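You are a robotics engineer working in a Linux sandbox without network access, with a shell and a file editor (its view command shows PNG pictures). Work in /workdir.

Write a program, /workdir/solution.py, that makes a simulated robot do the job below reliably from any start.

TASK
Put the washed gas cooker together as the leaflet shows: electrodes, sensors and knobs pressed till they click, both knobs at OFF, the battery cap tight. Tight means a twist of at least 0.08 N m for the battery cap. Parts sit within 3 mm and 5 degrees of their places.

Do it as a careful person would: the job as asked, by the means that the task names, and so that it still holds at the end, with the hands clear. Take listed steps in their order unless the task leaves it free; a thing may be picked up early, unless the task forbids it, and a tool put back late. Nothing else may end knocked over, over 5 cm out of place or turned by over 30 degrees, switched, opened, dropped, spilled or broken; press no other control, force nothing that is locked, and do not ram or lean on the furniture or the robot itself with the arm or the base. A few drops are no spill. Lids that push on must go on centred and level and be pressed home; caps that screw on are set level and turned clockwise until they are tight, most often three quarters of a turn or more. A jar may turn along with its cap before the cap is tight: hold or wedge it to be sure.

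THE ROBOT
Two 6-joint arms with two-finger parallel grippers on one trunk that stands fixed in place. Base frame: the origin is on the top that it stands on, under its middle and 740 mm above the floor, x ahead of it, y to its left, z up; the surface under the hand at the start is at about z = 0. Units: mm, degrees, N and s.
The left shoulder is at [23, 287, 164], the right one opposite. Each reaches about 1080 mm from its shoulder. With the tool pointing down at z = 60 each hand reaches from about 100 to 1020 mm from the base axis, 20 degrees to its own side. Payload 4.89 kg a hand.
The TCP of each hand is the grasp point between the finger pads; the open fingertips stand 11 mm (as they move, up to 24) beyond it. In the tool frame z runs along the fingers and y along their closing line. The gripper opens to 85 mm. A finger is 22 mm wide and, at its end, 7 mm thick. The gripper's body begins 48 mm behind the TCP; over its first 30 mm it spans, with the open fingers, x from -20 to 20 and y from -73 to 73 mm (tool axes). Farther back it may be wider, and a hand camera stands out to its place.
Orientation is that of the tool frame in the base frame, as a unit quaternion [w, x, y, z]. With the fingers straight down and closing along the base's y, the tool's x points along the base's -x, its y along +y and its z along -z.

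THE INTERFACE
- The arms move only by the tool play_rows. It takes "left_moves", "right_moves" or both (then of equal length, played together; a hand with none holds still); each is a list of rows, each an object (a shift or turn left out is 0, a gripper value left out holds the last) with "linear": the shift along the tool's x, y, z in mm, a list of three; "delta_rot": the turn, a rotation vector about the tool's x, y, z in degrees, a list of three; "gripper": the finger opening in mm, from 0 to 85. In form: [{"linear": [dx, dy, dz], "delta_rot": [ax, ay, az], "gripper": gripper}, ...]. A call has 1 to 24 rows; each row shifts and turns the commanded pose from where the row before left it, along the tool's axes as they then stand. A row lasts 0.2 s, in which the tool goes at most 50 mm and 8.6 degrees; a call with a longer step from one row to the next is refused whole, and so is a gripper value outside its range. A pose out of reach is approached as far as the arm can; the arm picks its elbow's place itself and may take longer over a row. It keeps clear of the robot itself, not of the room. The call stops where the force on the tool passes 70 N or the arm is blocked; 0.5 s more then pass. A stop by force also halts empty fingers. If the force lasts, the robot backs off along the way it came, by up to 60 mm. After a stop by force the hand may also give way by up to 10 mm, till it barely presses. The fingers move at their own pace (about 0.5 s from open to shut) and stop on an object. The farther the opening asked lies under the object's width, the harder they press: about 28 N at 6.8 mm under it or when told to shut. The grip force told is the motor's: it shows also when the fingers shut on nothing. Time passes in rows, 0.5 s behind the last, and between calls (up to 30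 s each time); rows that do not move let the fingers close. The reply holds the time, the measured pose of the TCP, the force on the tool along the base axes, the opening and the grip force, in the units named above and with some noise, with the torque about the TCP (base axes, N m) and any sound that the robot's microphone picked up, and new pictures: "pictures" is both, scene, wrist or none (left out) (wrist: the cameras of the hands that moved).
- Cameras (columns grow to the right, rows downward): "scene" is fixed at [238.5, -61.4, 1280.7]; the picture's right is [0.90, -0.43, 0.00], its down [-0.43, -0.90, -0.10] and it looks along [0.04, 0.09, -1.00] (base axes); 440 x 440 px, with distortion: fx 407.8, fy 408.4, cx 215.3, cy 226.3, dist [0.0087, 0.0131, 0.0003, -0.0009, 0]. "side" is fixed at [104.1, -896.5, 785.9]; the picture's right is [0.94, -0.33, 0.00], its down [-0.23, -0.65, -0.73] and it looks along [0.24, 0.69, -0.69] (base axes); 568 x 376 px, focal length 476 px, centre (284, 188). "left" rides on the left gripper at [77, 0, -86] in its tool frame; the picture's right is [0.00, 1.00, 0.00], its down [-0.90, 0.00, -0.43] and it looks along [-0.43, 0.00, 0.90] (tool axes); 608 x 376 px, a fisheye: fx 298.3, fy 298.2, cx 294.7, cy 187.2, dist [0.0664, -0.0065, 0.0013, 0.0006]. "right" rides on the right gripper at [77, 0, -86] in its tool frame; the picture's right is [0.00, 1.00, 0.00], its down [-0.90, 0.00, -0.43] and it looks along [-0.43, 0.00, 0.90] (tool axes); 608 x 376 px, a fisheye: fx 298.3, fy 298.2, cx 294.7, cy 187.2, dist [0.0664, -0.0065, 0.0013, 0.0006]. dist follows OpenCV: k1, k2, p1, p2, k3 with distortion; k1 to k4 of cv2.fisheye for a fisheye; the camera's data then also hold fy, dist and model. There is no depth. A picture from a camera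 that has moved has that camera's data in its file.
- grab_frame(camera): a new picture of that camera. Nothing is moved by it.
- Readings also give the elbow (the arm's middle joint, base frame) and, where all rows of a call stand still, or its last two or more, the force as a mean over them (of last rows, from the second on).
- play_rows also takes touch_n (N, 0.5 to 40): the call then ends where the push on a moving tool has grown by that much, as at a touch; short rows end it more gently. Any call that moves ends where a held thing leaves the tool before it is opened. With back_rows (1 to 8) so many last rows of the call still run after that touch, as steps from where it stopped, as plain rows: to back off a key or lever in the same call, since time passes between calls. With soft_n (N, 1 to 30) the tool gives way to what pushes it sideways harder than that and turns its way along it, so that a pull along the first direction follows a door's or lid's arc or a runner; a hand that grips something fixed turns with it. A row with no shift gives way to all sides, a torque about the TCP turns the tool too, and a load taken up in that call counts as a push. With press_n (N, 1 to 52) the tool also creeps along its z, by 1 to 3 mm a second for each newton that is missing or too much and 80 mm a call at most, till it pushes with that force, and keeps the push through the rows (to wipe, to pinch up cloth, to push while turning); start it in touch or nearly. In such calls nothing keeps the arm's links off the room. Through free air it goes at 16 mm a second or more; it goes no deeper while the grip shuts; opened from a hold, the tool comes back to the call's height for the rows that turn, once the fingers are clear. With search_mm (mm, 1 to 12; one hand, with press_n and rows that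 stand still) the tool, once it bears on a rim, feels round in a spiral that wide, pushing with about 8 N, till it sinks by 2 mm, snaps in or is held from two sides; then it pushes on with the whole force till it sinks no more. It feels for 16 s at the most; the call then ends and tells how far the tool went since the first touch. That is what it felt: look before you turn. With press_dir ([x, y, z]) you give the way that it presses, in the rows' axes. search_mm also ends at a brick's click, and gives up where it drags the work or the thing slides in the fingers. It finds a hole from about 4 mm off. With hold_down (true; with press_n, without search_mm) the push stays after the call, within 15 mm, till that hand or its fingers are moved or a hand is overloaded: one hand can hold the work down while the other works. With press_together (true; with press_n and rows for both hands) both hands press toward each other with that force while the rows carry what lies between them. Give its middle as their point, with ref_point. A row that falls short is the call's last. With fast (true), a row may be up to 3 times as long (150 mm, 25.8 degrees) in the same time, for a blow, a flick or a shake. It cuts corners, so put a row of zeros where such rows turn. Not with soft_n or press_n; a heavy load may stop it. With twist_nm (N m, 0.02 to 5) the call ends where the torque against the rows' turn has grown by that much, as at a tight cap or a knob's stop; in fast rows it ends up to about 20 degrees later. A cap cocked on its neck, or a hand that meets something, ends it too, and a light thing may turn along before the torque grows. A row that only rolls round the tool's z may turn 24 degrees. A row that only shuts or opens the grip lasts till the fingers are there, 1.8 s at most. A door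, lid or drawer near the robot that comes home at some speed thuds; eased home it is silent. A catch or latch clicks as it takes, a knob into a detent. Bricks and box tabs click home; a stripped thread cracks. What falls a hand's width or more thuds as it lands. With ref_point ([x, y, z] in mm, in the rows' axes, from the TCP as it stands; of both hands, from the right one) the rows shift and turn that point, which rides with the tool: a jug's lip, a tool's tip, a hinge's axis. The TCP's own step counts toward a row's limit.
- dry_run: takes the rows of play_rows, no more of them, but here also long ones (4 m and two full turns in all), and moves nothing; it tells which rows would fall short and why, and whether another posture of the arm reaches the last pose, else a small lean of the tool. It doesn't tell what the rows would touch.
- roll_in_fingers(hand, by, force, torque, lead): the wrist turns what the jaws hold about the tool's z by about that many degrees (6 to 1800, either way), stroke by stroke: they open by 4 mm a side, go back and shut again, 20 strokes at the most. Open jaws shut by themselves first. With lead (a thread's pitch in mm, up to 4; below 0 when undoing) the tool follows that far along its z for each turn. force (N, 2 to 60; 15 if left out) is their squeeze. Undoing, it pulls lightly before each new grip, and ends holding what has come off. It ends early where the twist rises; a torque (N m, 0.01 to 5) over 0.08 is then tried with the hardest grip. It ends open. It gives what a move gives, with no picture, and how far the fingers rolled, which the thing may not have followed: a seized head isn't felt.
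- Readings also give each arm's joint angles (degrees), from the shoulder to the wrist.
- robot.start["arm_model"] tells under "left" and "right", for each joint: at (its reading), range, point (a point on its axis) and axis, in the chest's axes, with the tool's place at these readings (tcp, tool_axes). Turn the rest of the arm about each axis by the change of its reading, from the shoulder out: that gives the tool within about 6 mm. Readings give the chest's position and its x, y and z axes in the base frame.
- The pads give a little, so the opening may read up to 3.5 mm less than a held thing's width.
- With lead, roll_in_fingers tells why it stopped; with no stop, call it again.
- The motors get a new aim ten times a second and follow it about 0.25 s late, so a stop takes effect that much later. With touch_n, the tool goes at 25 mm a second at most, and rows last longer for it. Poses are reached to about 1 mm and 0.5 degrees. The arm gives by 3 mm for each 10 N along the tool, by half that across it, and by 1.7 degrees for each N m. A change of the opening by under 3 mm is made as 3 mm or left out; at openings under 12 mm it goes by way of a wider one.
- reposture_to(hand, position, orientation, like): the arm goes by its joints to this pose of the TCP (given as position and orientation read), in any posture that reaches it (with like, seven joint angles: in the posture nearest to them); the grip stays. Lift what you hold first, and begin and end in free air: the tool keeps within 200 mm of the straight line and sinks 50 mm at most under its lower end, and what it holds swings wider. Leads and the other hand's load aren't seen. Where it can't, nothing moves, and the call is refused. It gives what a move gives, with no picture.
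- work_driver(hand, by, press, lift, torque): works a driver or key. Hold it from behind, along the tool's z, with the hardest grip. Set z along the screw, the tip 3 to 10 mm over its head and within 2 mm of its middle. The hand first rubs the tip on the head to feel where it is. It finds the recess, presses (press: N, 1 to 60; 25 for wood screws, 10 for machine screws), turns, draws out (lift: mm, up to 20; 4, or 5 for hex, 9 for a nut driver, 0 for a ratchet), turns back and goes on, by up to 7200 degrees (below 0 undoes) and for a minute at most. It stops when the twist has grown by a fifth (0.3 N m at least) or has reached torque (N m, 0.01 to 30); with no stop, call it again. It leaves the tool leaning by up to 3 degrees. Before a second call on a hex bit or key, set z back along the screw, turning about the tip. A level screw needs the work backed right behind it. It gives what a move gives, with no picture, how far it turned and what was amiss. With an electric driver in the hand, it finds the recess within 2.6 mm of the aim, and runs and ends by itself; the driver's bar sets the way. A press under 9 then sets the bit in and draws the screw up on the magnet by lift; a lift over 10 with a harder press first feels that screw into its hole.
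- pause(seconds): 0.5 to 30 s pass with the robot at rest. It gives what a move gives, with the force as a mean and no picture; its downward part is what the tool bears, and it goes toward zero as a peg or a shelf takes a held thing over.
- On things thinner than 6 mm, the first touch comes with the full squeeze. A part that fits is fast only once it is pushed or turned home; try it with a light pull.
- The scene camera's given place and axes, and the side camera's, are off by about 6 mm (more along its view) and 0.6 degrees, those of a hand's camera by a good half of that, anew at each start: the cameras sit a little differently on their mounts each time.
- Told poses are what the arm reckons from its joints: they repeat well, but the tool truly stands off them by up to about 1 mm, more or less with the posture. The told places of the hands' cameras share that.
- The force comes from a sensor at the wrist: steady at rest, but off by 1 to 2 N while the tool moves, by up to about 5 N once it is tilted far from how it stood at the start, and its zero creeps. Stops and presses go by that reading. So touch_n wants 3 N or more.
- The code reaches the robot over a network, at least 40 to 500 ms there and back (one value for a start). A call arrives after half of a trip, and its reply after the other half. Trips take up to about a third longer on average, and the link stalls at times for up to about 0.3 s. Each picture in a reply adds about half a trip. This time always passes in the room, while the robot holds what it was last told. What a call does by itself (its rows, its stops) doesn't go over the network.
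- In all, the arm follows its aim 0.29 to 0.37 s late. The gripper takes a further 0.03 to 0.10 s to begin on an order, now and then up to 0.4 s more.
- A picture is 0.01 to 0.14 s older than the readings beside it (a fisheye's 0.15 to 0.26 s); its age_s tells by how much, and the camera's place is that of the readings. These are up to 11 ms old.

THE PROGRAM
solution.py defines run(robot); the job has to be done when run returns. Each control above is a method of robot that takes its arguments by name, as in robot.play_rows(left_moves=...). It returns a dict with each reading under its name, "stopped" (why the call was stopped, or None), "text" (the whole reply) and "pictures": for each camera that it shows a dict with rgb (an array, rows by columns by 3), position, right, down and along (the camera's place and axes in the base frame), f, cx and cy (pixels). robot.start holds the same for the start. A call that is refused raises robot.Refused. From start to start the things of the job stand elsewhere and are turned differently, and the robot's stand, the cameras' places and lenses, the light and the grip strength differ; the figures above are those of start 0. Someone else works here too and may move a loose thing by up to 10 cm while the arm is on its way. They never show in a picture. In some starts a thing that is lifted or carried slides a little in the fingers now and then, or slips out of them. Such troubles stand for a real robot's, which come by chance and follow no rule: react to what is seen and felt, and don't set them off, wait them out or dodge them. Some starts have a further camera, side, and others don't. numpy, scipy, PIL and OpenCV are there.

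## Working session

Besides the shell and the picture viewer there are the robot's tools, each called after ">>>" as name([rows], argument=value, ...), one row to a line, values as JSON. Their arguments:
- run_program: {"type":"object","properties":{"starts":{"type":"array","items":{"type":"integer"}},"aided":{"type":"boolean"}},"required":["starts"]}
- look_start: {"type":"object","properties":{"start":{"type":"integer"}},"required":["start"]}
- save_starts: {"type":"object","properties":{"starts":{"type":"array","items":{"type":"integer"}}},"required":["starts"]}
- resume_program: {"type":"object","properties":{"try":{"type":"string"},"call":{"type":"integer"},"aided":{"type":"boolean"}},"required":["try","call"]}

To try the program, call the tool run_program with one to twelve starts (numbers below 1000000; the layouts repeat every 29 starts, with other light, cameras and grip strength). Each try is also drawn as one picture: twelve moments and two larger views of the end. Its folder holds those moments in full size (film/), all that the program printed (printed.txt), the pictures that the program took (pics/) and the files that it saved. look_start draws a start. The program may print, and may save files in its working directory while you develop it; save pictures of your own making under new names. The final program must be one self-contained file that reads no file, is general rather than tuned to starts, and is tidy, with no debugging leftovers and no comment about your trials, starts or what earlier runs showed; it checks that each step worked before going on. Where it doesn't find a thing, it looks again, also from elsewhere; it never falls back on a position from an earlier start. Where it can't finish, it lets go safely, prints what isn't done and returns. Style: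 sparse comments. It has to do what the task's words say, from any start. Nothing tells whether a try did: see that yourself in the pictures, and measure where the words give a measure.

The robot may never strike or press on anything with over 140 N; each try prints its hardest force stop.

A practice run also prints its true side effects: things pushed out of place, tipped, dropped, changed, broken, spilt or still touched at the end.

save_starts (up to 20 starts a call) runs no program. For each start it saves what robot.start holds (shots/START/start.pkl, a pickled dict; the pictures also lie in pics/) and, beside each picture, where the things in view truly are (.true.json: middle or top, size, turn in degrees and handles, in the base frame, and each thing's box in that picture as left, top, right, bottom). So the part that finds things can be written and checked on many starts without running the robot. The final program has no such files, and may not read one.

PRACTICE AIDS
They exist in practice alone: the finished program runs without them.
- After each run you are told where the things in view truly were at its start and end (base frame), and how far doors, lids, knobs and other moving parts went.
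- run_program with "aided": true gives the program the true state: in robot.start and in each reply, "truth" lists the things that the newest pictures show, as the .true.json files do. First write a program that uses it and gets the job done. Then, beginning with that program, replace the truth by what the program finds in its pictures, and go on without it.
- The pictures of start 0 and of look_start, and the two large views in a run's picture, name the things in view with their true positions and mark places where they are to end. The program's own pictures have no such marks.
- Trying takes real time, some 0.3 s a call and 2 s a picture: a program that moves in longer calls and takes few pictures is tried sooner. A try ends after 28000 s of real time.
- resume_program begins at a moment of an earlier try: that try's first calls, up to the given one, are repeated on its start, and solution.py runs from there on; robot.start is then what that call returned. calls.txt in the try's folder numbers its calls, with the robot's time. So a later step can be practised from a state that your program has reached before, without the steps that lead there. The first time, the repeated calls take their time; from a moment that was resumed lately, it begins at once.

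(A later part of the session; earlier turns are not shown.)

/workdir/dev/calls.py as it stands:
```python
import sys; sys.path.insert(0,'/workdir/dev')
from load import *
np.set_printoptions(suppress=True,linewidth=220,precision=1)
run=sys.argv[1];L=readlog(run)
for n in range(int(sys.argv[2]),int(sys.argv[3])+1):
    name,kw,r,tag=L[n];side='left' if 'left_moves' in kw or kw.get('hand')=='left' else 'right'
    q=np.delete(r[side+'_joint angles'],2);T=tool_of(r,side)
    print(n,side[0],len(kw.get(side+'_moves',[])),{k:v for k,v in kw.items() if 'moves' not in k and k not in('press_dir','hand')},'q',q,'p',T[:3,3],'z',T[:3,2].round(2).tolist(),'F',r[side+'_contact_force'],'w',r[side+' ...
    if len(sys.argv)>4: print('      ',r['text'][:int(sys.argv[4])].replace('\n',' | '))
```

```bash
cd /workdir && for d in runs/02[0-5]_*; do awk -v d=$d '/^==/{s=$0} /  pushed|  on top|pop/{print d, "|", substr(s,1,26), "|", $0}' $d/debug.txt; done | cut -c1-170 | head -70; echo; for d in runs/026_start1{60,63,72}; do awk -v d=$d '/^==/{s=$0} /INJECT pop/{exit} /  pushed|  on top|pop|seen at|  pressed/{ if (s ~ /sensor|electrode/) print d, "|", substr(s,1,26), "|", $0}' $d/debug.txt; done | cut -c1-170
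```

```text
runs/020_start13 | == 19 battery cap 0 # 233  |    #239 play_rows {} None {'heard': 'pop'}
runs/020_start13 | == 19 battery cap 0 # 317  |    #323 play_rows {} None {'heard': 'pop'}
runs/021_start20 | == 2 spark electrode 1 # 8 |   on top [ 0.1 -0.1  1.5] [-0.3 -0.4  1.9]
runs/021_start20 | == 2 spark electrode 1 # 8 |   pushed [ 0.8 -0.1 -2. ] [-7.4  2.1 31.5] True
runs/021_start20 | == 3 spark electrode 1 # 1 |   on top [-0.4 -0.   1.8] [-0.6  0.   1. ]
runs/021_start20 | == 3 spark electrode 1 # 1 |   pushed [ 0.8 -0.5 -1.4] [-4.3  2.8 33.6] True
runs/021_start22 | == 1 flame sensor 2 # 90 3 |   on top [0.7 0.1 1.9] [0.7 0.3 0.8]
runs/021_start22 | == 1 flame sensor 2 # 90 3 |   pushed [1.1 0.3 0.3] [-5.8 -1.  32. ] True
runs/021_start24 | == 2 spark electrode 1 # 8 |   on top [-0.4  0.2  1.5] [-0.2  0.   2. ]
runs/021_start24 | == 2 spark electrode 1 # 8 |   pushed [ 1.2  2.3 -5.1] [-5.1 10.5 31.4] True
runs/021_start25 | == 0 flame sensor 0 # 33 1 |   on top [ 0.2 -0.5  2.4] [ 0.2 -0.8  0.9]
runs/021_start25 | == 0 flame sensor 0 # 33 1 |   pushed [ 0.8 -0.7  0.9] [-4.4  1.8 30. ] True
runs/021_start25 | == 1 flame sensor 0 # 52 2 |   on top [ 0.1 -0.6  2.4] [0.5 1.4 0.6]
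runs/021_start25 | == 1 flame sensor 0 # 52 2 |   pushed [ 0.8 -0.2  0.9] [-2.7 -0.9 31.3] True
runs/021_start26 | == 0 flame sensor 0 # 30 1 |   on top [0.6 0.  4.9] [-0.5  0.2  0.7]
runs/021_start26 | == 0 flame sensor 0 # 30 1 |   pushed [ 1.3 -0.1  3.6] [-5.   1.5 33.9] True
runs/021_start26 | == 2 spark electrode 1 # 9 |   on top [ 0.1 -0.1  1.7] [-0.7  0.6  1.6]
runs/021_start26 | == 2 spark electrode 1 # 9 |   pushed [ 1.   0.1 -1.9] [-5.8  0.9 31.7] True
runs/021_start27 | == 1 flame sensor 0 # 45 2 |   on top [-0.   0.1  0.9] [0.2 0.1 1.4]
runs/021_start27 | == 1 flame sensor 0 # 45 2 |   pushed [ 0.5  0.3 -0.6] [-3.4 -3.3 30.9] True
runs/022_start31 | == 0 flame sensor 0 # 36 1 |   on top [0.1 0.1 2.4] [0.8 0.6 0.3]
runs/022_start31 | == 0 flame sensor 0 # 36 1 |   pushed [ 0.5 -0.   0.8] [-4.   0.1 32.1] True
runs/023_start59 | == 8 large flame ring 0 #  |    #180 play_rows {} None {'heard': 'pop'}
runs/023_start62 | == 0 flame sensor 0 # 29 1 |   on top [0.5 0.  2.3] [-0.6  0.4  1.1]
runs/023_start62 | == 0 flame sensor 0 # 29 1 |   pushed [1.2 0.7 0.7] [-5.1 -3.3 32.1] True
runs/023_start62 | == 2 spark electrode 0 # 6 |   on top [0.2 0.2 0.6] [-0.5 -0.4  2.4]
runs/023_start62 | == 2 spark electrode 0 # 6 |   pushed [ 2.   2.5 -5.2] [-1.4  9.9 26.3] True
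runs/023_start64 | == 0 flame sensor 0 # 32 1 |   on top [ 0.6 -0.1  2.1] [ 0.4 -0.7  1.5]
runs/023_start64 | == 0 flame sensor 0 # 32 1 |   pushed [ 1.1 -0.7  0.5] [-3.8  0.5 31. ] True
runs/023_start64 | == 1 flame sensor 2 # 65 2 |   on top [0.1 0.2 2.6] [-0.2 -0.3  1.5]
runs/023_start64 | == 1 flame sensor 2 # 65 2 |   pushed [0.7 0.7 1.2] [-4.1  0.5 30.2] True
runs/023_start66 | == 2 spark electrode 0 # 7 |   on top [ 0.8 -0.3  1.6] [0.  0.1 1.5]
runs/023_start66 | == 2 spark electrode 0 # 7 |   pushed [ 1.2 -0.  -1.5] [-5.9  0.6 30.9] True
runs/023_start67 | == 1 flame sensor 1 # 76 2 |   on top [ 0.1 -0.1  2.6] [0.  0.2 0.8]
runs/023_start67 | == 1 flame sensor 1 # 76 2 |   pushed [ 0.8 -0.   1.1] [-5.6 -0.7 30.4] True
runs/023_start67 | == 2 spark electrode 1 # 1 |   on top [0.4 0.8 1.9] [ 0.  -0.3  2.1]
runs/023_start67 | == 2 spark electrode 1 # 1 |   pushed [-1.5  2.8 -4.7] [-9.5  3.4 30.9] True
runs/023_start67 | == 3 spark electrode 1 # 1 |   on top [0.8 0.  2.1] [-0.6  0.1  1.4]
runs/023_start67 | == 3 spark electrode 1 # 1 |   pushed [ 0.2  3.1 -4.6] [-8.4  7.5 31.7] True
runs/023_start68 | == 0 flame sensor 1 # 43 1 |   on top [0.3 0.2 2.2] [-0.1 -0.2  1.2]
runs/023_start68 | == 0 flame sensor 1 # 43 1 |   pushed [ 1.2 -0.3  0.7] [-4.9  2.8 30.9] True
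runs/023_start68 | == 2 spark electrode 0 # 8 |   on top [ 0.2 -0.   1.7] [ 0.1 -0.1  1. ]
runs/023_start68 | == 2 spark electrode 0 # 8 |   pushed [ 1.  -0.2 -1.5] [-5.4  3.8 33.7] True
runs/023_start73 | == 0 flame sensor 0 # 33 1 |   on top [0.  0.2 2.9] [-0.2 -0.4  1.5]
runs/023_start73 | == 0 flame sensor 0 # 33 1 |   pushed [ 0.6 -0.3  1.2] [-4.2  4.7 31.9] True
runs/024_start101 | == 2 spark electrode 0 # 7 |   on top [ 0.5 -0.4  2.1] [0.  0.8 1.7]
runs/024_start101 | == 2 spark electrode 0 # 7 |   pushed [ 0.9 -0.3 -1.3] [-5.1  2.9 30.1] True
runs/024_start102 | == 0 flame sensor 0 # 33 1 |   on top [ 0.4 -0.3  2.7] [-0.8 -0.2  0.6]
runs/024_start102 | == 0 flame sensor 0 # 33 1 |   pushed [ 0.5 -0.6  1.3] [-4.9  0.5 30.6] True
runs/024_start103 | == 1 flame sensor 2 # 59 2 |   on top [0.  0.1 0.9] [-0.2  0.5  0.6]
runs/024_start103 | == 1 flame sensor 2 # 59 2 |   pushed [0.2 0.2 0.6] [-8.8 -3.  31.4] False
runs/024_start103 | == 1 flame sensor 2 # 59 2 |   pushed [0.3 0.3 0.5] [-9.5 -5.2 44.8] False
runs/024_start103 | == 1 flame sensor 2 # 59 2 |    #86 play_rows {'touch_n': 10} stopped in row 3 (right hand): the force on the tool changed by as much as was asked; th
runs/024_start106 | == 3 spark electrode 1 # 1 |   on top [-0.3  0.1  2.2] [0.6 0.  1.9]
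runs/024_start106 | == 3 spark electrode 1 # 1 |   pushed [ 1.1 -0.4 -1. ] [-1.3  2.9 30.3] True
runs/024_start109 | == 3 spark electrode 1 # 1 |   on top [0.4 0.5 1.9] [ 0.3 -0.8  1.8]
runs/024_start109 | == 3 spark electrode 1 # 1 |   pushed [-0.1  2.8 -4.8] [-6.8  7.6 32.2] True
runs/024_start97 | == 0 flame sensor 1 # 42 1 |   on top [1.  0.4 2.2] [-0.2  0.   0.4]
runs/024_start97 | == 0 flame sensor 1 # 42 1 |   pushed [ 1.  -0.4  0.6] [-4.9  2.6 30.5] True
runs/024_start97 | == 3 spark electrode 2 # 1 |   on top [0.8 0.2 1.7] [-0.3 -0.9  1.3]
runs/024_start97 | == 3 spark electrode 2 # 1 |   pushed [ 1.1  0.4 -2. ] [-6.2 -2.1 31.8] True
runs/024_start98 | == 1 flame sensor 1 # 63 2 |   on top [ 0.4 -0.4  1.9] [0.9 0.2 1.1]
runs/024_start98 | == 1 flame sensor 1 # 63 2 |   pushed [ 1.2 -0.8  0.1] [-4.1  1.4 31. ] True
runs/024_start98 | == 18 gas knob 1 # 330 108 |   on top [ 0.6 -0.2 -0.2] [ 0.6 -1.2  1. ]
runs/024_start98 | == 18 gas knob 1 # 330 108 |   pushed [ 0.6 -0.2 -0.3] [-6.6  3.6 32.3] False
runs/024_start98 | == 18 gas knob 1 # 330 108 |   pushed [ 0.6 -0.2 -0.4] [-9.   5.1 42.5] False
runs/025_start117 | == 0 flame sensor 2 # 54 2 |   on top [ 0.7 -0.1  1.8] [-0.3  0.2  0.6]
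runs/025_start117 | == 0 flame sensor 2 # 54 2 |   pushed [ 0.9 -0.7  0.5] [-5.5  1.4 33.3] True
runs/025_start117 | == 3 spark electrode 3 # 1 |   on top [ 0.4 -0.2  1.9] [-0.5 -0.3  2. ]
runs/025_start117 | == 3 spark electrode 3 # 1 |   pushed [ 0.9 -0.4 -1.9] [-2.6  4.2 31.8] True

runs/026_start160 | == 0 flame sensor 0 # 71 3 |   pressed [ 1.1 -0.1 -2. ] [-1.7  2.8 19.5] 8.8 False
runs/026_start160 | == 0 flame sensor 0 # 71 3 |   seen at [ 0.2 -0.4  1. ] 0.68
runs/026_start160 | == 0 flame sensor 0 # 71 3 |   on top [0.3 0.4 5.4] [-0.1 -0.5  1.2]
runs/026_start160 | == 0 flame sensor 0 # 71 3 |   pushed [ 0.9 -0.   4. ] [-3.6  4.4 31.4] True
runs/026_start160 | == 1 flame sensor 1 # 110  |   pressed [ 0.8 -0.2 -3.7] [-3.6  2.5 16.7] 8.8 False
runs/026_start160 | == 1 flame sensor 1 # 110  |   seen at [0.6 0.3 1. ] 0.57
runs/026_start160 | == 1 flame sensor 1 # 110  |   on top [ 0.2 -0.3  1.9] [ 0.  -0.3  2.2]
runs/026_start160 | == 1 flame sensor 1 # 110  |   pushed [ 0.9 -0.1  0.5] [-5.3 -2.1 30.6] True
runs/026_start160 | == 2 spark electrode 0 # 1 |   pressed [0.1 0.1 1.3] [-2.9  2.6 23.1] 8.8 True
runs/026_start160 | == 3 spark electrode 0 # 1 |   pressed [-0.6 -1.1 -4.5] [-5.2  5.4 23.8] 8.8 True
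runs/026_start163 | == 0 flame sensor 1 # 42 1 |   pressed [-2.3 -3.6 -0.9] [ 4.  -1.2  1.4] 8.8 True
runs/026_start163 | == 1 flame sensor 1 # 70 2 |   pressed [-0.   0.2  0.2] [ 2.7 -3.3  7.6] 8.8 False
runs/026_start163 | == 1 flame sensor 1 # 70 2 |   seen at [-0.3  0.3  1.2] 0.69
runs/026_start163 | == 1 flame sensor 1 # 70 2 |   on top [-0.1  0.2  2.4] [-0.1 -0.5  0.3]
runs/026_start163 | == 1 flame sensor 1 # 70 2 |   pushed [ 1.3 -0.3  0.9] [-5.3  2.9 30.8] True
runs/026_start163 | == 2 spark electrode 1 # 9 |   pressed [ 0.1 -0.2  1. ] [-0.5 -4.6 25.3] 8.8 True
runs/026_start163 | == 3 spark electrode 1 # 1 |   pressed [-0.7 -0.8  1. ] [-3.3 -0.1 23.8] 8.8 True
runs/026_start172 | == 0 flame sensor 0 # 30 1 |   pressed [ 0.4 -1.   0.3] [-3.5  1.1 22.6] 8.8 True
runs/026_start172 | == 1 flame sensor 0 # 45 1 |   pressed [-1.6  2.4  0.6] [-0.9  0.4 -0.8] 8.8 True
runs/026_start172 | == 2 spark electrode 1 # 7 |   pressed [ 1.   1.3 -0.2] [-4.  -7.2  5.6] 8.8 False
runs/026_start172 | == 2 spark electrode 1 # 7 |   seen at [ 0.5 -0.3  1. ] 0.58
runs/026_start172 | == 2 spark electrode 1 # 7 |   on top [0.4 0.2 1.8] [-0.7  0.1  1.7]
runs/026_start172 | == 2 spark electrode 1 # 7 |   pushed [ 0.9  3.1 -4.6] [-5.6  7.5 31.2] True
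runs/026_start172 | == 3 spark electrode 1 # 1 |   pressed [-0.1 -1.1  0.6] [-7.   1.7 23.3] 8.8 True
```

```bash
cd /workdir && cat src/g_bench.py; grep -n "passes\|70 N\|blocked\|too high\|force" runs/026_start147/debug.txt | grep -v "changed by" | head; grep -n "LEANT" runs/026_start151/printed.txt | head -3
```

```text
# ---------------------------------------------------------------- the table and getting about on it

class Bench:
    """What is known of the table, and the arms that move over it."""

    def __init__(self, robot):
        readings = dict(robot.start)
        self.robot = robot
        self.hands = left, right = [Hand(robot, side, readings) for side in ('left', 'right')]
        left.other, right.other = right, left
        self.cooker = self.leaflet = None
        self.things = []
        self.seats = seats()
        self.span = [-565, 628]
        self.rng = np.random.default_rng(0)

    @property
    def loose(self):
        return [t for t in self.things if not t.seated and all(t is not hand.held for hand in self.hands)]

    @property
    def empty_seats(self):
        return [seat for seat in self.seats if not seat.thing]

    @property
    def ready_hands(self):
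        return [hand for hand in self.hands if hand.calibrated]

    def missing(self):
        kinds = [RACK] + [seat.kind for seat in self.seats]
        for thing in self.things:
            kinds.remove(thing.kind)
        return kinds

    def add(self, thing):
        """The hands keep to the stretch of the table that the parts take up; beyond it are wall and clutter."""
        self.things.append(thing)
        y, reach = thing.middle[1] - self.cooker[1, 3], thing.kind.shape.radius + 12
        self.span = [min(self.span[0], y - reach), max(self.span[1], y + reach)]

    def move_cooker(self, C):
        for thing in self.things:
            if self.over_cooker(thing.middle):
                thing.pose = C @ inverse(self.cooker) @ thing.pose
        self.cooker = C

    def uncovered(self, view, hand, C):
        """The view without what the hand holds and what is fitted to the cooker, if that stands at C."""
        parts = [(seat.kind, C @ seat.pose) for seat in self.seats if seat.thing]
        parts += [(hand.held.kind, view.tool @ hand.in_hand)] if hand.held else []
        return view.without(*[apply(T, piece) for kind, T in parts for piece in kind.pieces()])

    def on_plate(self, points):
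        """The x and y of points in the cooker's frame."""
        C = self.cooker.astype(np.float32)
        return (points[..., :2] - C[:2, 3]) @ C[:2, :2]

    def over_cooker(self, points, margin=0):
        return np.all(np.abs(self.on_plate(points)) < PLATE[0, :2] + margin, -1)

    def over_leaflet(self, points, margin):
        local = (points[..., :2] - self.leaflet[:2, 3]) @ self.leaflet[:2, :2]
        return (local[..., 0] > -margin) & (np.abs(local[..., 1]) < 235)

    def posts(self, without=None):
        return np.array([post for shape, p in FITTINGS for post in shape.posts(apply(self.cooker, p))]
                        + [post for t in self.things if t is not without for post in t.kind.posts(t.pose)] + [MAST_FOOT])

    def body(self):
        return block(self.cooker, self.cooker[2, 3], (X, PLATE[0]), (Y, PLATE[0]), (-X, PLATE[2]), (-Y, PLATE[2]))

    def stand(self, closely=True):
        """The leaflet's stand; as a rule it is given a wide berth."""
        foot = self.leaflet if closely else shift(self.cooker[0, 3] + 158, self.cooker[1, 3])
        return block(foot, 290, ((-0.87, 0, 0.5 if closely else 0.465), -X), (Y, 235 * Y), (-Y, -235 * Y))

    def room(self, hand, without=None, other_parked=False, floor=0):
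        x, y = self.cooker[:2, 3]
        blocks = [self.body(), self.stand(without is not None and self.on_plate(without.middle)[0] > PLATE[0, 0] - 20),
                  block(shift(x + 385), 2000, (-X, 0 * X)),
                  block(shift(y=max(y + self.span[1], 525)), 2000, (-Y, 0 * Y)),
                  block(shift(y=y + self.span[0]), 140, (Y, 0 * Y), (-X, 200 * X))]
        other = hand.other.balls(PARKED if other_parked else None)
        return Room(self.posts(without), blocks, np.vstack([other + [0, 0, 0, 22], MAST]), floor)

    def reachable(self, hand, poses):
        """The poses that the hand can take with room to spare, open or as it is, and their joint angles."""
        pairs = [(T, q) for T, q in zip(poses, map(hand.arm.joints, poses)) if q is not None]
        if not pairs:
            return []
        balls = np.vstack([hand_balls(85), hand_balls(hand.width)[4:], hand.load])
        room = self.room(hand, hand.held, other_parked=True)
        clear = arm_clearance(hand.arm, np.array([q for _, q in pairs]), balls, room)
        return list(itertools.compress(pairs, clear > 20))

    def travel(self, hand, goal, grip=None, look=False):
        """Goes to a pose by a way that keeps well above the table."""
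        q, room = hand.arm.joints(goal), self.room(hand, hand.held, floor=40)
        balls = np.vstack([hand_balls(max(hand.width, grip or 0)), hand.load])
        stations = None if q is None else plan_path(
            hand.arm, hand.joints, q, lambda Q: arm_clearance(hand.arm, Q, balls, room), self.rng)
        if stations is None:
            if q is not None and hand.pose[2, 3] < 200:
                hand.straight(hand.aim @ shift(z=-15), 5, touch_n=6)
            raise Trouble(f'the {hand.side} arm finds no way')
        reply = hand.follow(stations, goal, grip=grip, **(dict(rest=2, pictures='wrist') if look else {}))
        if norm(hand.force) > 12:
            hand.straight(hand.wake, 8)
        elif not reply['stopped'] and 6 < gap(goal, hand.pose)[0] < 15:
            reply = hand.straight(goal, rest=2)
        if gap(goal, hand.pose)[0] > 8:
            raise Trouble(f'the {hand.side} arm was stopped on its way')
        return hand.view(reply) if look else None

    def park(self, hand):
        if not hand.parked:
            self.travel(hand, hand.arm.tool(PARKED))
252:   #314 play_rows {} stopped in row 1 (left hand): the force on the tool passed its limit at 70 N (the readings are from after the  
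616:   #692 roll_in_fingers {'hand': 'left', 'force': 15, 'by': 720, 'torque': 0.18, 'lead': 1.5} None {'fingers rolled': 720.0, 'strokes': 6}
618:   #693 roll_in_fingers {'hand': 'left', 'force': 15, 'by': 720, 'torque': 0.18, 'lead': 1.5} the twist at the wrist rose to the torque asked for {'fingers rolled': 356.0, 'strokes': 5}
620:   #694 roll_in_fingers {'hand': 'left', 'force': 15, 'by': 720, 'torque': 0.18, 'lead': 1.5} the twist at the wrist rose to the torque asked for {'fingers rolled': 13.0, 'strokes': 2}
1:LEANT 419 16 battery
2:LEANT 420 16 battery
3:LEANT 421 16 battery
```

```bash
cd /workdir && python3 dev/calls.py 026_start151 408 432 | cut -c1-260; grep -n "#4[012][0-9] \|# 4[012][0-9] " runs/026_start151/debug.txt | head -3
```

```text
408 r 1 {} q [  53.9   32.   102.   105.9   56.9 -134.5] p [139.  140.4  25.4] z [-0.67, 0.0, -0.74] F [-0.8, 2.8, 0.4] w 26.4 t 1875.3 
409 r 3 {} q [  51.1   29.9   97.3   97.6   58.3 -137.4] p [176.2 140.2  66.7] z [-0.67, 0.0, -0.74] F [-0.8, 2.8, -0.2] w 26.4 t 1876.8 
410 r 24 {} q [-11.5 -14.7  61.   42.3  85.4 -19.3] p [ 343.7 -321.5  598.6] z [-0.05, 0.09, -0.99] F [0.2, 0.6, 1.1] w 26.4 t 1882.5 
411 r 5 {} q [-21.7 -22.2  55.1  33.3  90.    0.1] p [ 253.  -352.5  645. ] z [0.0, -0.0, -1.0] F [1.2, 0.8, 0.5] w 26.4 t 1884.3 
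412 l 24 {} q [ 57.7   1.9 145.8 146.6 146.4  95.7] p [288.5 184.6 122. ] z [0.7, 0.45, -0.55] F [-0.5, 1.5, -2.0] w 23.2 t 1895.5 
413 l 10 {'pictures': 'wrist'} q [ 95.2  -1.4 149.7 143.7 131.9  97.2] p [ 62.1 137.9  67.7] z [0.67, -0.0, -0.74] F [0.0, 2.2, -2.9] w 23.2 t 1898.3 
414 l 1 {} q [ 94.4  -1.8 151.1 146.4 131.9  94.7] p [ 66.2 141.5  66.8] z [0.67, -0.02, -0.74] F [-0.6, 1.6, -3.1] w 23.2 t 1899.4 
415 l 4 {} q [ 86.8   6.7 155.4 166.  131.8  84.4] p [103.1 139.9  40. ] z [0.67, -0.01, -0.74] F [-0.7, 2.4, -2.8] w 23.2 t 1901.0 
416 l 16 {'touch_n': 3} q [ 86.9  11.4 155.9 171.1 131.9  84.5] p [102.8 139.9  25.1] z [0.67, -0.01, -0.74] F [-0.2, 2.8, -2.2] w 23.2 t 1904.8 stopped in row 16 (left hand): the force on the tool changed
417 l 1 {} q [ 86.9  11.4 155.9 171.1 132.   84.6] p [102.8 139.9  25.3] z [0.67, -0.01, -0.74] F [-0.4, 2.3, -2.0] w 13.7 t 1906.0 
418 l 10 {'touch_n': 10} q [ 86.7  -3.6 153.6 154.  131.9  84.3] p [103.7 140.6  76. ] z [0.67, -0.01, -0.74] F [-0.1, 2.2, -3.7] w 13.7 t 1908.8 
419 l 3 {'touch_n': 6} q [ 88.9  -6.5 152.1 147.5 132.   87.2] p [ 93.2 140.8  86.8] z [0.67, -0.01, -0.74] F [-0.2, 2.8, -3.3] w 13.7 t 1912.9 
420 l 3 {'touch_n': 6} q [ 89.1  -6.5 151.7 146.5 132.1  87.7] p [ 92.7 140.8  87. ] z [0.67, -0.01, -0.74] F [0.3, 2.5, -3.5] w 13.7 t 1916.2 stopped in row 3 (left hand): the arm was blocked (upper arm
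421 l 4 {'touch_n': 6} q [ 89.2  -6.5 151.5 145.8 132.2  88. ] p [ 92.2 141.5  86.8] z [0.67, -0.0, -0.74] F [0.0, 2.4, -3.4] w 13.7 t 1919.5 stopped in row 3 (left hand): the arm was blocked (upper arm
422 l 4 {'touch_n': 6} q [ 89.3  -6.4 151.4 145.1 132.2  88.4] p [ 91.9 142.4  86.4] z [0.67, 0.01, -0.74] F [-0.3, 2.1, -3.6] w 13.7 t 1922.8 stopped in row 3 (left hand): the arm was blocked (upper arm
423 l 3 {'touch_n': 6} q [ 89.5  -6.4 151.2 144.3 132.3  88.8] p [ 91.5 143.3  86.1] z [0.67, 0.01, -0.74] F [0.1, 2.2, -3.4] w 13.7 t 1925.8 stopped in row 3 (left hand): the arm was blocked (upper arm
424 l 4 {'touch_n': 6} q [ 89.6  -6.4 151.1 143.7 132.3  89.1] p [ 91.2 144.4  85.5] z [0.67, 0.02, -0.74] F [-0.5, 1.8, -3.5] w 13.7 t 1929.0 stopped in row 3 (left hand): the arm was blocked (upper arm
425 l 24 {} q [  9.1 -17.4 126.6 104.4  76.4 -97.2] p [348.9 180.5 197.6] z [-0.12, -0.22, -0.97] F [1.1, 0.4, -0.4] w 13.7 t 1935.8 
426 l 8 {} q [  11.2  -13.5  147.3   99.7   63.7 -146.8] p [155.2 155.   70.5] z [-0.58, -0.34, -0.74] F [2.0, -1.3, 1.0] w 13.7 t 1938.1 
427 l 3 {} q [  11.2   -8.1  149.6  107.4   63.7 -146.8] p [156.1 155.   42.4] z [-0.58, -0.34, -0.74] F [2.1, -0.7, 1.4] w 13.7 t 1939.5 
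428 l 14 {'touch_n': 3} q [  11.2   -4.3  150.7  112.3   63.7 -146.9] p [156.5 155.1  25.5] z [-0.58, -0.34, -0.74] F [2.4, -0.9, 2.1] w 13.7 t 1942.9 stopped in row 14 (left hand): the force on the tool changed
429 l 1 {} q [  11.2   -4.3  150.7  112.3   63.7 -146.8] p [156.5 155.1  25.5] z [-0.58, -0.34, -0.74] F [2.3, -1.1, 1.3] w 23.6 t 1944.1 
430 l 3 {} q [   6.4   -9.7  144.9   99.2   66.6 -151.5] p [187.8 174.   66.5] z [-0.58, -0.34, -0.74] F [1.9, -1.3, 0.9] w 23.6 t 1945.6 
431 l 14 {'pictures': 'wrist'} q [  44.1    1.   130.8  131.7   89.9 -151. ] p [252.7  45.6  85.2] z [-0.0, 0.0, -1.0] F [1.1, -0.2, 0.3] w 51.6 t 1949.7 
432 l 24 {} q [ 44.2  -2.8 128.1 125.5  90.   14.2] p [253.3  45.5 120.2] z [0.0, -0.0, -1.0] F [0.9, -0.2, -0.3] w 51.6 t 1955.9 
423:   #401 play_rows {'touch_n': 3} stopped in row 15 (right hand): the force on the tool changed by as much as was asked; the commanded pose now  
427:   #407 play_rows {'touch_n': 3} stopped in row 14 (right hand): the force on the tool changed by as much as was asked; the commanded pose now  
429:== 16 battery 5 # 409 1876.8
```

```bash
cd /workdir && cat src/b_arm.py; grep -n "#420" runs/026_start151/debug.txt | cut -c1-400;  python3 dev/calls.py 026_start151 420 420 600 | cut -c1-900; sed -n 240,256p runs/026_start147/debug.txt | cut -c1-250
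```

```text
# ---------------------------------------------------------------- the arms and the room round them

# The scene camera's mast: a pole on a bracket, as balls (x, y, z, radius), and its round foot as a post.
MAST = np.array([(0, 0, 55, 42)] + [(x, y, 98, 20) for x in range(-60, 61, 20) for y in (-13, 13)]
                + [(-10, 0, z, 34) for z in range(110, 800, 35)], float)
MAST_FOOT = (0, 0, 0, 48, 45)


def way_up(T, rise):
    """Where a hand goes to lift a part: straight up or, under the mast's bracket, back along its fingers."""
    return T @ shift(z=-1.4 * rise) if norm(T[:2, 3]) < 105 else shift(z=rise) @ T


def fingertip(width):
    """How far the fingertips stand beyond the TCP."""
    return np.sqrt(57.15 ** 2 - (width / 2 - 5) ** 2) - 32.9


def hand_balls(width):
    """The hand as balls in the tool frame."""
    tip, half = fingertip(width), width / 2
    balls = [(0, 0, -108, 44), (82, 0, -98, 24), (55, 0, -116, 16), (-44, 0, -100, 26)]
    for s in (-1, 1):
        balls += [(0, s * 22, -70, 26), (0, s * 50, -62, 24), (0, s * (half / 2 + 30), tip / 2 - 52, 22),
                  (0, s * (half + 15), tip - 48, 20), (0, s * (half + 8), tip - 27, 9),
                  (0, s * (half + 8), tip - 13, 6)]
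        balls += [(x, s * (half + y), tip - z, 0) for x in (-11, -5.5, 0, 5.5, 11)
                  for y, z in ((0, 0), (7, 0), (0, 11), (7, 11), (3.5, 24))]
    return np.array(balls, float)


class Arm:
    """Kinematics of one arm, elbow up. The left arm is the mirror image of the right one."""
    SHOULDER, UPPER, FORE, SIDE, WRIST, TOOL = 138, 425, 392.2, 134, 100, 242

    def __init__(self, model, chest):
        self.base = np.array(model['point'][0]) + chest
        self.mirror = np.array([1, np.sign(model['axis'][0][2]), 1])
        self.low, self.high = np.delete(np.array(model['range']), 2, 0).T + [[4], [-4]]
        self.low[[2, 4]], self.high[[2, 4]] = (12, 22), (156, 158)
        self.column = np.array([[*self.base[:2], z, r] for z, r in ((10, 77), (60, 66), (115, 63), (175, 63))])
        self.barred = np.full((1, 6), 1e3)  # postures that the robot has declined to take

    def _links(self, Q):
        a = np.radians(np.atleast_2d(Q)).T[:, :, None]
        zero = 0 * a[0]
        ahead = np.hstack([np.cos(a[0]), np.sin(a[0]), zero])
        side = np.hstack([-np.sin(a[0]), np.cos(a[0]), zero])
        upper, fore, wrist, under = (np.sin(t) * ahead + np.cos(t) * Z for t in (
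            a[1], a[1] + a[2], a[1] + a[2] - a[3] + np.pi / 2, a[1] + a[2] - a[3] + np.pi))
        z = np.sin(a[4]) * under + np.cos(a[4]) * side
        x = -np.cos(a[5]) * wrist + np.sin(a[5]) * np.cross(z, -wrist)
        side, upper, fore, wrist, x, z = (v * self.mirror for v in (side, upper, fore, wrist, x, z))
        T = np.tile(np.eye(4), (len(x), 1, 1))
        T[:, :3, :3] = np.stack([x, np.cross(z, x), z], -1)
        T[:, :3, 3] = (self.base + self.UPPER * upper + self.FORE * fore + self.SIDE * side
                       + self.WRIST * wrist + self.TOOL * z)
        return T, side, upper, fore, wrist, z

    def tool(self, q):
        return self._links(q)[0][0]

    def outreach(self, Q):
        """How far the wrist is ahead of the shoulder. Near zero the arm may swing round into another posture."""
        _, upper, elbow, wrist, _, _ = np.radians(Q).T
        return self.UPPER * np.sin(upper) + self.FORE * np.sin(upper + elbow) + self.WRIST * np.cos(upper + elbow - wrist)

    def joints(self, T):
        """The joint angles for a tool pose, or None."""
        x, z = T[:3, 0] * self.mirror, T[:3, 2] * self.mirror
        v = (T[:3, 3] - self.base) * self.mirror - self.TOOL * z
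        reach = np.hypot(v[0], v[1])
        if reach < self.SIDE + 45:
            return None
        q0 = np.arctan2(v[1], v[0]) - np.arcsin(self.SIDE / reach)
        ahead, side = np.array([np.cos(q0), np.sin(q0), 0]), np.array([-np.sin(q0), np.cos(q0), 0])
        pitch = np.arctan2(-z @ ahead, -z[2])
        wrist = np.cos(pitch) * ahead - np.sin(pitch) * Z
        u, w = v @ ahead - self.WRIST * np.cos(pitch), v[2] + self.WRIST * np.sin(pitch)
        cos_elbow = (u * u + w * w - self.UPPER ** 2 - self.FORE ** 2) / (2 * self.UPPER * self.FORE)
        if abs(cos_elbow) >= 1:
            return None
        q2 = np.arccos(cos_elbow)
        q1 = np.arctan2(u, w) - np.arctan2(self.FORE * np.sin(q2), self.UPPER + self.FORE * cos_elbow)
        q = np.degrees([q0, q1, q2, q1 + q2 - pitch, np.arccos(np.clip(z @ side, -1, 1)),
                        np.arctan2(x @ np.cross(z, -wrist), -x @ wrist)])
        q[0] = wrap(q[0])
        return q if np.all((q > self.low) & (q < self.high)) else None

    def balls(self, Q, tool_balls):
        """Balls of the upper arm, of the forearm and wrist, and of the hand, for each row of Q."""
        T, side, upper, fore, wrist, z = self._links(Q)
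        elbow = self.base + self.UPPER * upper
        bend = elbow + self.FORE * fore
        cross = bend + self.SIDE * side + self.WRIST * wrist
        near = [(self.base + 70 * side, 62), (self.base + self.SHOULDER * side, 68)]
        near += [(self.base + self.SHOULDER * side + t * upper, 56) for t in np.arange(60, 400, 60)]
        near += [(elbow + t * side, r) for t, r in ((self.SHOULDER, 68), (70, 62), (7, 64))]
        far = [(elbow + 7 * side + t * fore, 44) for t in np.arange(70, 380, 50)]
        far += [(bend + t * side, 50) for t in (0, 60, self.SIDE)]
        far += [(cross + t * wrist, 46) for t in (-118, -50)] + [(cross + t * z, 46) for t in (-18, 30, 85)]
        groups = [np.stack([np.column_stack([p, np.full(len(p), r)]) for p, r in g], 1) for g in (near, far)]
        hand = np.repeat(tool_balls[None], len(T), 0)
        hand[..., :3] = np.einsum('nij,kj->nki', T[:, :3, :3], tool_balls[:, :3]) + T[:, None, :3, 3]
        return groups + [hand]


def ball_gap(a, b):
    """Smallest gap between two sets of balls, for each leading index."""
    p, q = a[..., :3], np.swapaxes(b[..., :3], -1, -2)
    squares = (p * p).sum(-1, keepdims=True) + (q * q).sum(-2, keepdims=True) - 2 * p @ q
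    return (np.sqrt(np.abs(squares)) - a[..., :, None, 3] - b[..., None, :, 3]).min((-1, -2))


def solid_gap(beside, above):
    return np.hypot(np.maximum(beside, 0), np.maximum(above, 0)) + np.minimum(np.maximum(beside, above), 0)


@dataclass
class Room:
    """Obstacles: posts (x, y, bore, radius, top), convex blocks (planes, top), balls and a floor."""
    posts: np.ndarray
    blocks: list
    balls: np.ndarray
    floor: float

    def clearance(self, balls, landing=False):
        """At a landing the pads' corners (balls of no size) may come close to what is under them."""
        p, r = balls[..., :3], balls[..., 3]
        stretch = np.where(landing & (r == 0), 30, 1)
        d = (p[..., 2] - self.floor) * stretch
        for planes, top in self.blocks:
            d = np.minimum(d, solid_gap((p @ planes[:, :3].T - planes[:, 3]).max(-1), (p[..., 2] - top) * stretch))
        low, high = (f(p + sign * r[..., None], tuple(range(r.ndim))) for f, sign in ((np.min, -1), (np.max, 1)))
        beside = np.maximum(low[:2] - self.posts[:, :2], self.posts[:, :2] - high[:2]).max(1) - self.posts[:, 3]
        for x, y, bore, radius, top in self.posts[(beside < 40) & (low[2] < self.posts[:, 4] + 30)]:
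            near = (p[..., 2] - r < top + 30) & (np.abs(p[..., 1] - y) - r < radius + 40)
            if near.any():
                radial = np.hypot(*(p[near][:, :2] - [x, y]).T)
                radial = np.maximum(radial - radius, (bore or -99) - radial)
                d[near] = np.minimum(d[near], solid_gap(radial, (p[near][:, 2] - top) * stretch[near]))
        large = r.reshape(-1, r.shape[-1])[0] > 0
        others = ball_gap(balls[..., large | (np.arange(len(large)) % 4 == 0), :], self.balls)
        return np.minimum((d - r).min(-1), others - 4)


def block(T, top, *planes):
    """A convex obstacle from its top and planes (normal, point) given in the frame T."""
    normals = [T[:3, :3] @ n / norm(n) for n, _ in planes]
    return np.array([[*n, n @ apply(T, p)] for n, (_, p) in zip(normals, planes)]), top


def arm_clearance(arm, Q, tool_balls, room, landing=False, dip=0):
    """How far the arm stays from the room, from itself and from postures that it must not take, for each row of Q."""
    near, far, hand = arm.balls(Q, tool_balls)
    own = np.concatenate([near[:, :8], np.repeat([arm.column - [0, 0, 0, 13]], len(near), 0)], 1)
    links = np.concatenate([near, far, far[:, 6:12] + [0, 0, -dip, 4]], 1)
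    links[:, 2:, 3] += 8
    links[:, :4, 2] += 90  # nothing on the table reaches up to a shoulder
    return np.min([room.clearance(links), room.clearance(hand, landing), ball_gap(hand, own) - 22,
                   ball_gap(far[:, 5:], own) - 20, ball_gap(hand[:, 1:4], far[:, :9]) - 12, arm.outreach(Q) - 95,
                   3 * np.abs(Q[:, None] - arm.barred).max(-1).min(-1) - 15], 0)


def joint_path(stations, step=3.0):
    out = [stations[0]]
    for a, b in zip(stations, stations[1:]):
        n = int(np.ceil(np.abs((b - a) * [1.5, 1.2, 1, 0.7, 0.7, 0.45]).max() / step + 1e-6))
        out += [a + (b - a) * (i + 1) / n for i in range(n)]
    return np.array(out)


def plan_path(arm, start, goal, clearance, rng):
    """Joint-space stations from start to goal that keep clear, or None."""
    ends = clearance(np.array([start, goal]))

    def shortfall(stations, margin):
        Q = joint_path(stations, 3 if margin > 15 else 1.2)
        allowed = np.minimum(*(end - 1 + 1.5 * np.abs(Q - q).max(1) for end, q in zip(ends, (start, goal))))
        return np.maximum(np.minimum(allowed, margin) - clearance(Q), 0).sum()

    def free(stations):
        return not shortfall(stations, 9)

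    def lifted(q, height):
        T = arm.tool(q)
        top = arm.joints(shift(z=max(0, height - T[2, 3])) @ T)
        return q if top is None else top

    tight = []
    for height in (0, 120, 160, 200, 250, 320, 400):
        stations = [start, lifted(start, height), lifted(goal, height), goal]
        tight.append((shortfall(stations, 20), stations))
        if not tight[-1][0]:
            return stations
    for _, stations in sorted(tight, key=lambda way: way[0]):
        if free(stations):
            return stations
    trees = [[[start]], [[goal]]]
    for i in range(500):
        mine, other = trees[i % 2], trees[1 - i % 2]
        aim = start + (goal - start) * rng.uniform() + rng.normal(0, [30, 25, 20, 30, 15, 40])
        aim = np.clip(aim, arm.low, arm.high)
        trail = min(mine, key=lambda t: norm(t[-1] - aim))
        aim = trail[-1] + (aim - trail[-1]) * min(1, 35 / norm(aim - trail[-1]))
        if arm.joints(arm.tool(aim)) is None or not free([trail[-1], aim]):
            continue
        mine.append(trail + [aim])
        back = min(other, key=lambda t: norm(t[-1] - aim))
        if free([aim, back[-1]]):
            stations = (mine[-1] + back[::-1])[::1 - 2 * (i % 2)]
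            for k in range(len(stations) - 2, 0, -1):
                if free([stations[k - 1], stations[k + 1]]):
                    del stations[k]
            return stations
    return None
442:   #420 play_rows {'touch_n': 6} stopped in row 3 (left hand): the arm was blocked (upper arm on something outside); the commanded pose is now  {'the left upper arm leant on something, up to 68 N': ''}
420 l 3 {'touch_n': 6} q [ 89.1  -6.5 151.7 146.5 132.1  87.7] p [ 92.7 140.8  87. ] z [0.67, -0.01, -0.74] F [0.3, 2.5, -3.5] w 13.7 t 1916.2 stopped in row 3 (left hand): the arm was blocked (upper arm
       time_s: 1916.2 | left_position: [92.7, 140.8, 87.0] | left_orientation: [0.359, 0.007, 0.933, -0.001] | left_contact_force: [0.3, 2.5, -3.5] | left_moment: [-0.32, -0.26, -0.14] | left_width: 13.7 | left_grasp_force: 39.5 | left_joint angles: [89.1, -6.5, 0.0, 151.7, 146.5, 132.1, 87.7] | left_elbow: [52.0, 468.0, 586.1] | right_position: [253.3, -352.9, 645.0] | right_orientation: [0.002, 0.188, 0.982, 0.0] | right_contact_force: [0.5, 0.9, 0.1] | right_moment: [-0.13, 0.09, -0.04] | right_width: 26.4 | right_grasp_force: 0.0 | right_joint angles: [-21.7, -22.0, 0.0, 55.0, 33.2, 90.0, 0.0] | right_elbow: [-86.0, -353.9, 558
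   #299 play_rows {'press_n': 32, 'press_dir': [-0.0019993502111813667, -3.5988303801264597e-05, 0.999998000649789]} None {'heard': 'snap'}
  pushed [ 0.9 -0.1 -0.9] [-4.9 -0.4 32.2] True
  bears out spark electrode [ 0.4 -0.2  1.9] 0.69 1.0 4
  cooker [-0.3 -0.5 -0. ] [-0.05 -0.    0.21] 0.62 0.33
   #308 play_rows {'touch_n': 4} stopped in row 8 (left hand): the force on the tool changed by as much as was asked; the commanded pose now li 
  on top [ 0.4 -0.3  2.1] [-0.4  0.6  1.8]
   #309 play_rows {'press_n': 32, 'press_dir': [-0.0024380251995883336, -0.003746964958383709, 0.9999900080934443]} None {'heard': 'snap'}
  pushed [ 0.8 -0.1 -0.8] [-4.7  1.5 31.1] True
== 8 large flame ring 0 # 310 1030.8
  plan direct left [335. 664.   6.] tilt 0 0.0 58 55 [-90. 156.   0.] 9.5 [485. 298.  82.] 0
  look [335.6 664.6   0. ] [0.5 0. ] 0.57  False
  at [ 0.1  1.  -0.1] [0.3 0.7 0.8]
   #314 play_rows {} stopped in row 1 (left hand): the force on the tool passed its limit at 70 N (the readings are from after the  
  shut [-0.   0.5 -3.2] [0.  0.4 0.7] 0.0
  found large flame ring [241. 650.   6.] 0 0.66
  missing [] 3
large flame ring: it is not in the hand
```

```bash
cd /workdir && grep -c "passed its limit" runs/02[0-6]_*/debug.txt | grep -v ":0"; grep -h -A3 "^  at " runs/02[0-6]_*/debug.txt | grep "shut .* 0.0$" | head -30; python3 dev/calls.py 026_start147 314 314 2500 | tr '|' '\n' | grep -i "hardest\|stop\|force"; ls runs/026_start147; grep -il "hardest" runs/026_start147/*.txt
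```

```text
runs/023_start61/debug.txt:1
runs/026_start147/debug.txt:1
  shut [-0.4 -0.   0.4] [-0.8  0.5 -0.3] 0.0
  shut [0.5 0.4 0.5] [-0.5  0.9 -0.5] 0.0
  shut [-0.9  0.2 -0.1] [-0.2 -0.1  0.2] 0.0
  shut [0.3 0.4 0.3] [ 0.3 -0.6  1.3] 0.0
  shut [ 0.1 -0.   0.6] [-0.5  0.   0.9] 0.0
  shut [-0.1  0.2 -0.5] [-1.2 -0.8  3.1] 0.0
  shut [0.9 0.7 0.2] [-1.4  0.1  0.2] 0.0
  shut [ 0.6  1.  -1.9] [ 2.  -0.9  8.9] 0.0
  shut [-0.5 -0.   0.2] [-0.6 -0.2  0.6] 0.0
  shut [-0.8  0.1  0.7] [-1.6 -0.1 -0.5] 0.0
  shut [-4.1  0.4 -4.3] [1.  1.4 8.7] 0.0
  shut [ 0.5 -0.1  0.7] [ 0.  -0.7  0.6] 0.0
  shut [ 2.5 -0.3 -7.2] [ 0.3 -1.4 13. ] 0.0
  shut [-1.5  0.2 -0.8] [-1.2 -0.2  0.3] 0.0
  shut [-0.   0.5 -3.2] [0.  0.4 0.7] 0.0
  shut [-0.   0.2  0.3] [-0.3 -0.2  0.4] 0.0
  shut [-1.2 -0.  -3.8] [ 1.1 -1.5  9.9] 0.0
  shut [-0.2  0.1  0.1] [ 0.  -0.5  1.5] 0.0
  shut [ 0.1  0.  -0.2] [ 1.  -0.6 -1.1] 0.0
  shut [ 0.2  1.2 -2.9] [-2.1  0.6  6.3] 0.0
314 l 1 {} q [-63.    2.7 142.5 145.2  90.   -2.7] p [335.2 664.9  24.1] z [-0.0, -0.0, -1.0] F [0.0, 0.4, 0.7] w 0.0 t 1039.8 stopped in row 1 (left hand): the force on the tool passed i
 left_contact_force: [0.0, 0.4, 0.7] 
 left_mean force: [0.06, -1.22, 6.55] 
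 left_grasp_force: 25.6 
 right_contact_force: [0.6, 0.3, 0.5] 
 right_mean force: [0.74, 0.09, 0.6] 
 right_grasp_force: 29.0 
 stops so far: 1, the hardest at 70 N 
 stopped in row 1 (left hand): the force on the tool passed its limit at 70 N (the readings are from after the stop); the commanded pose is now the measured one
calls.txt
debug.txt
film
film.png
hunts.pkl
log.pkl
pics
printed.txt
solution.py
states.pkl
```

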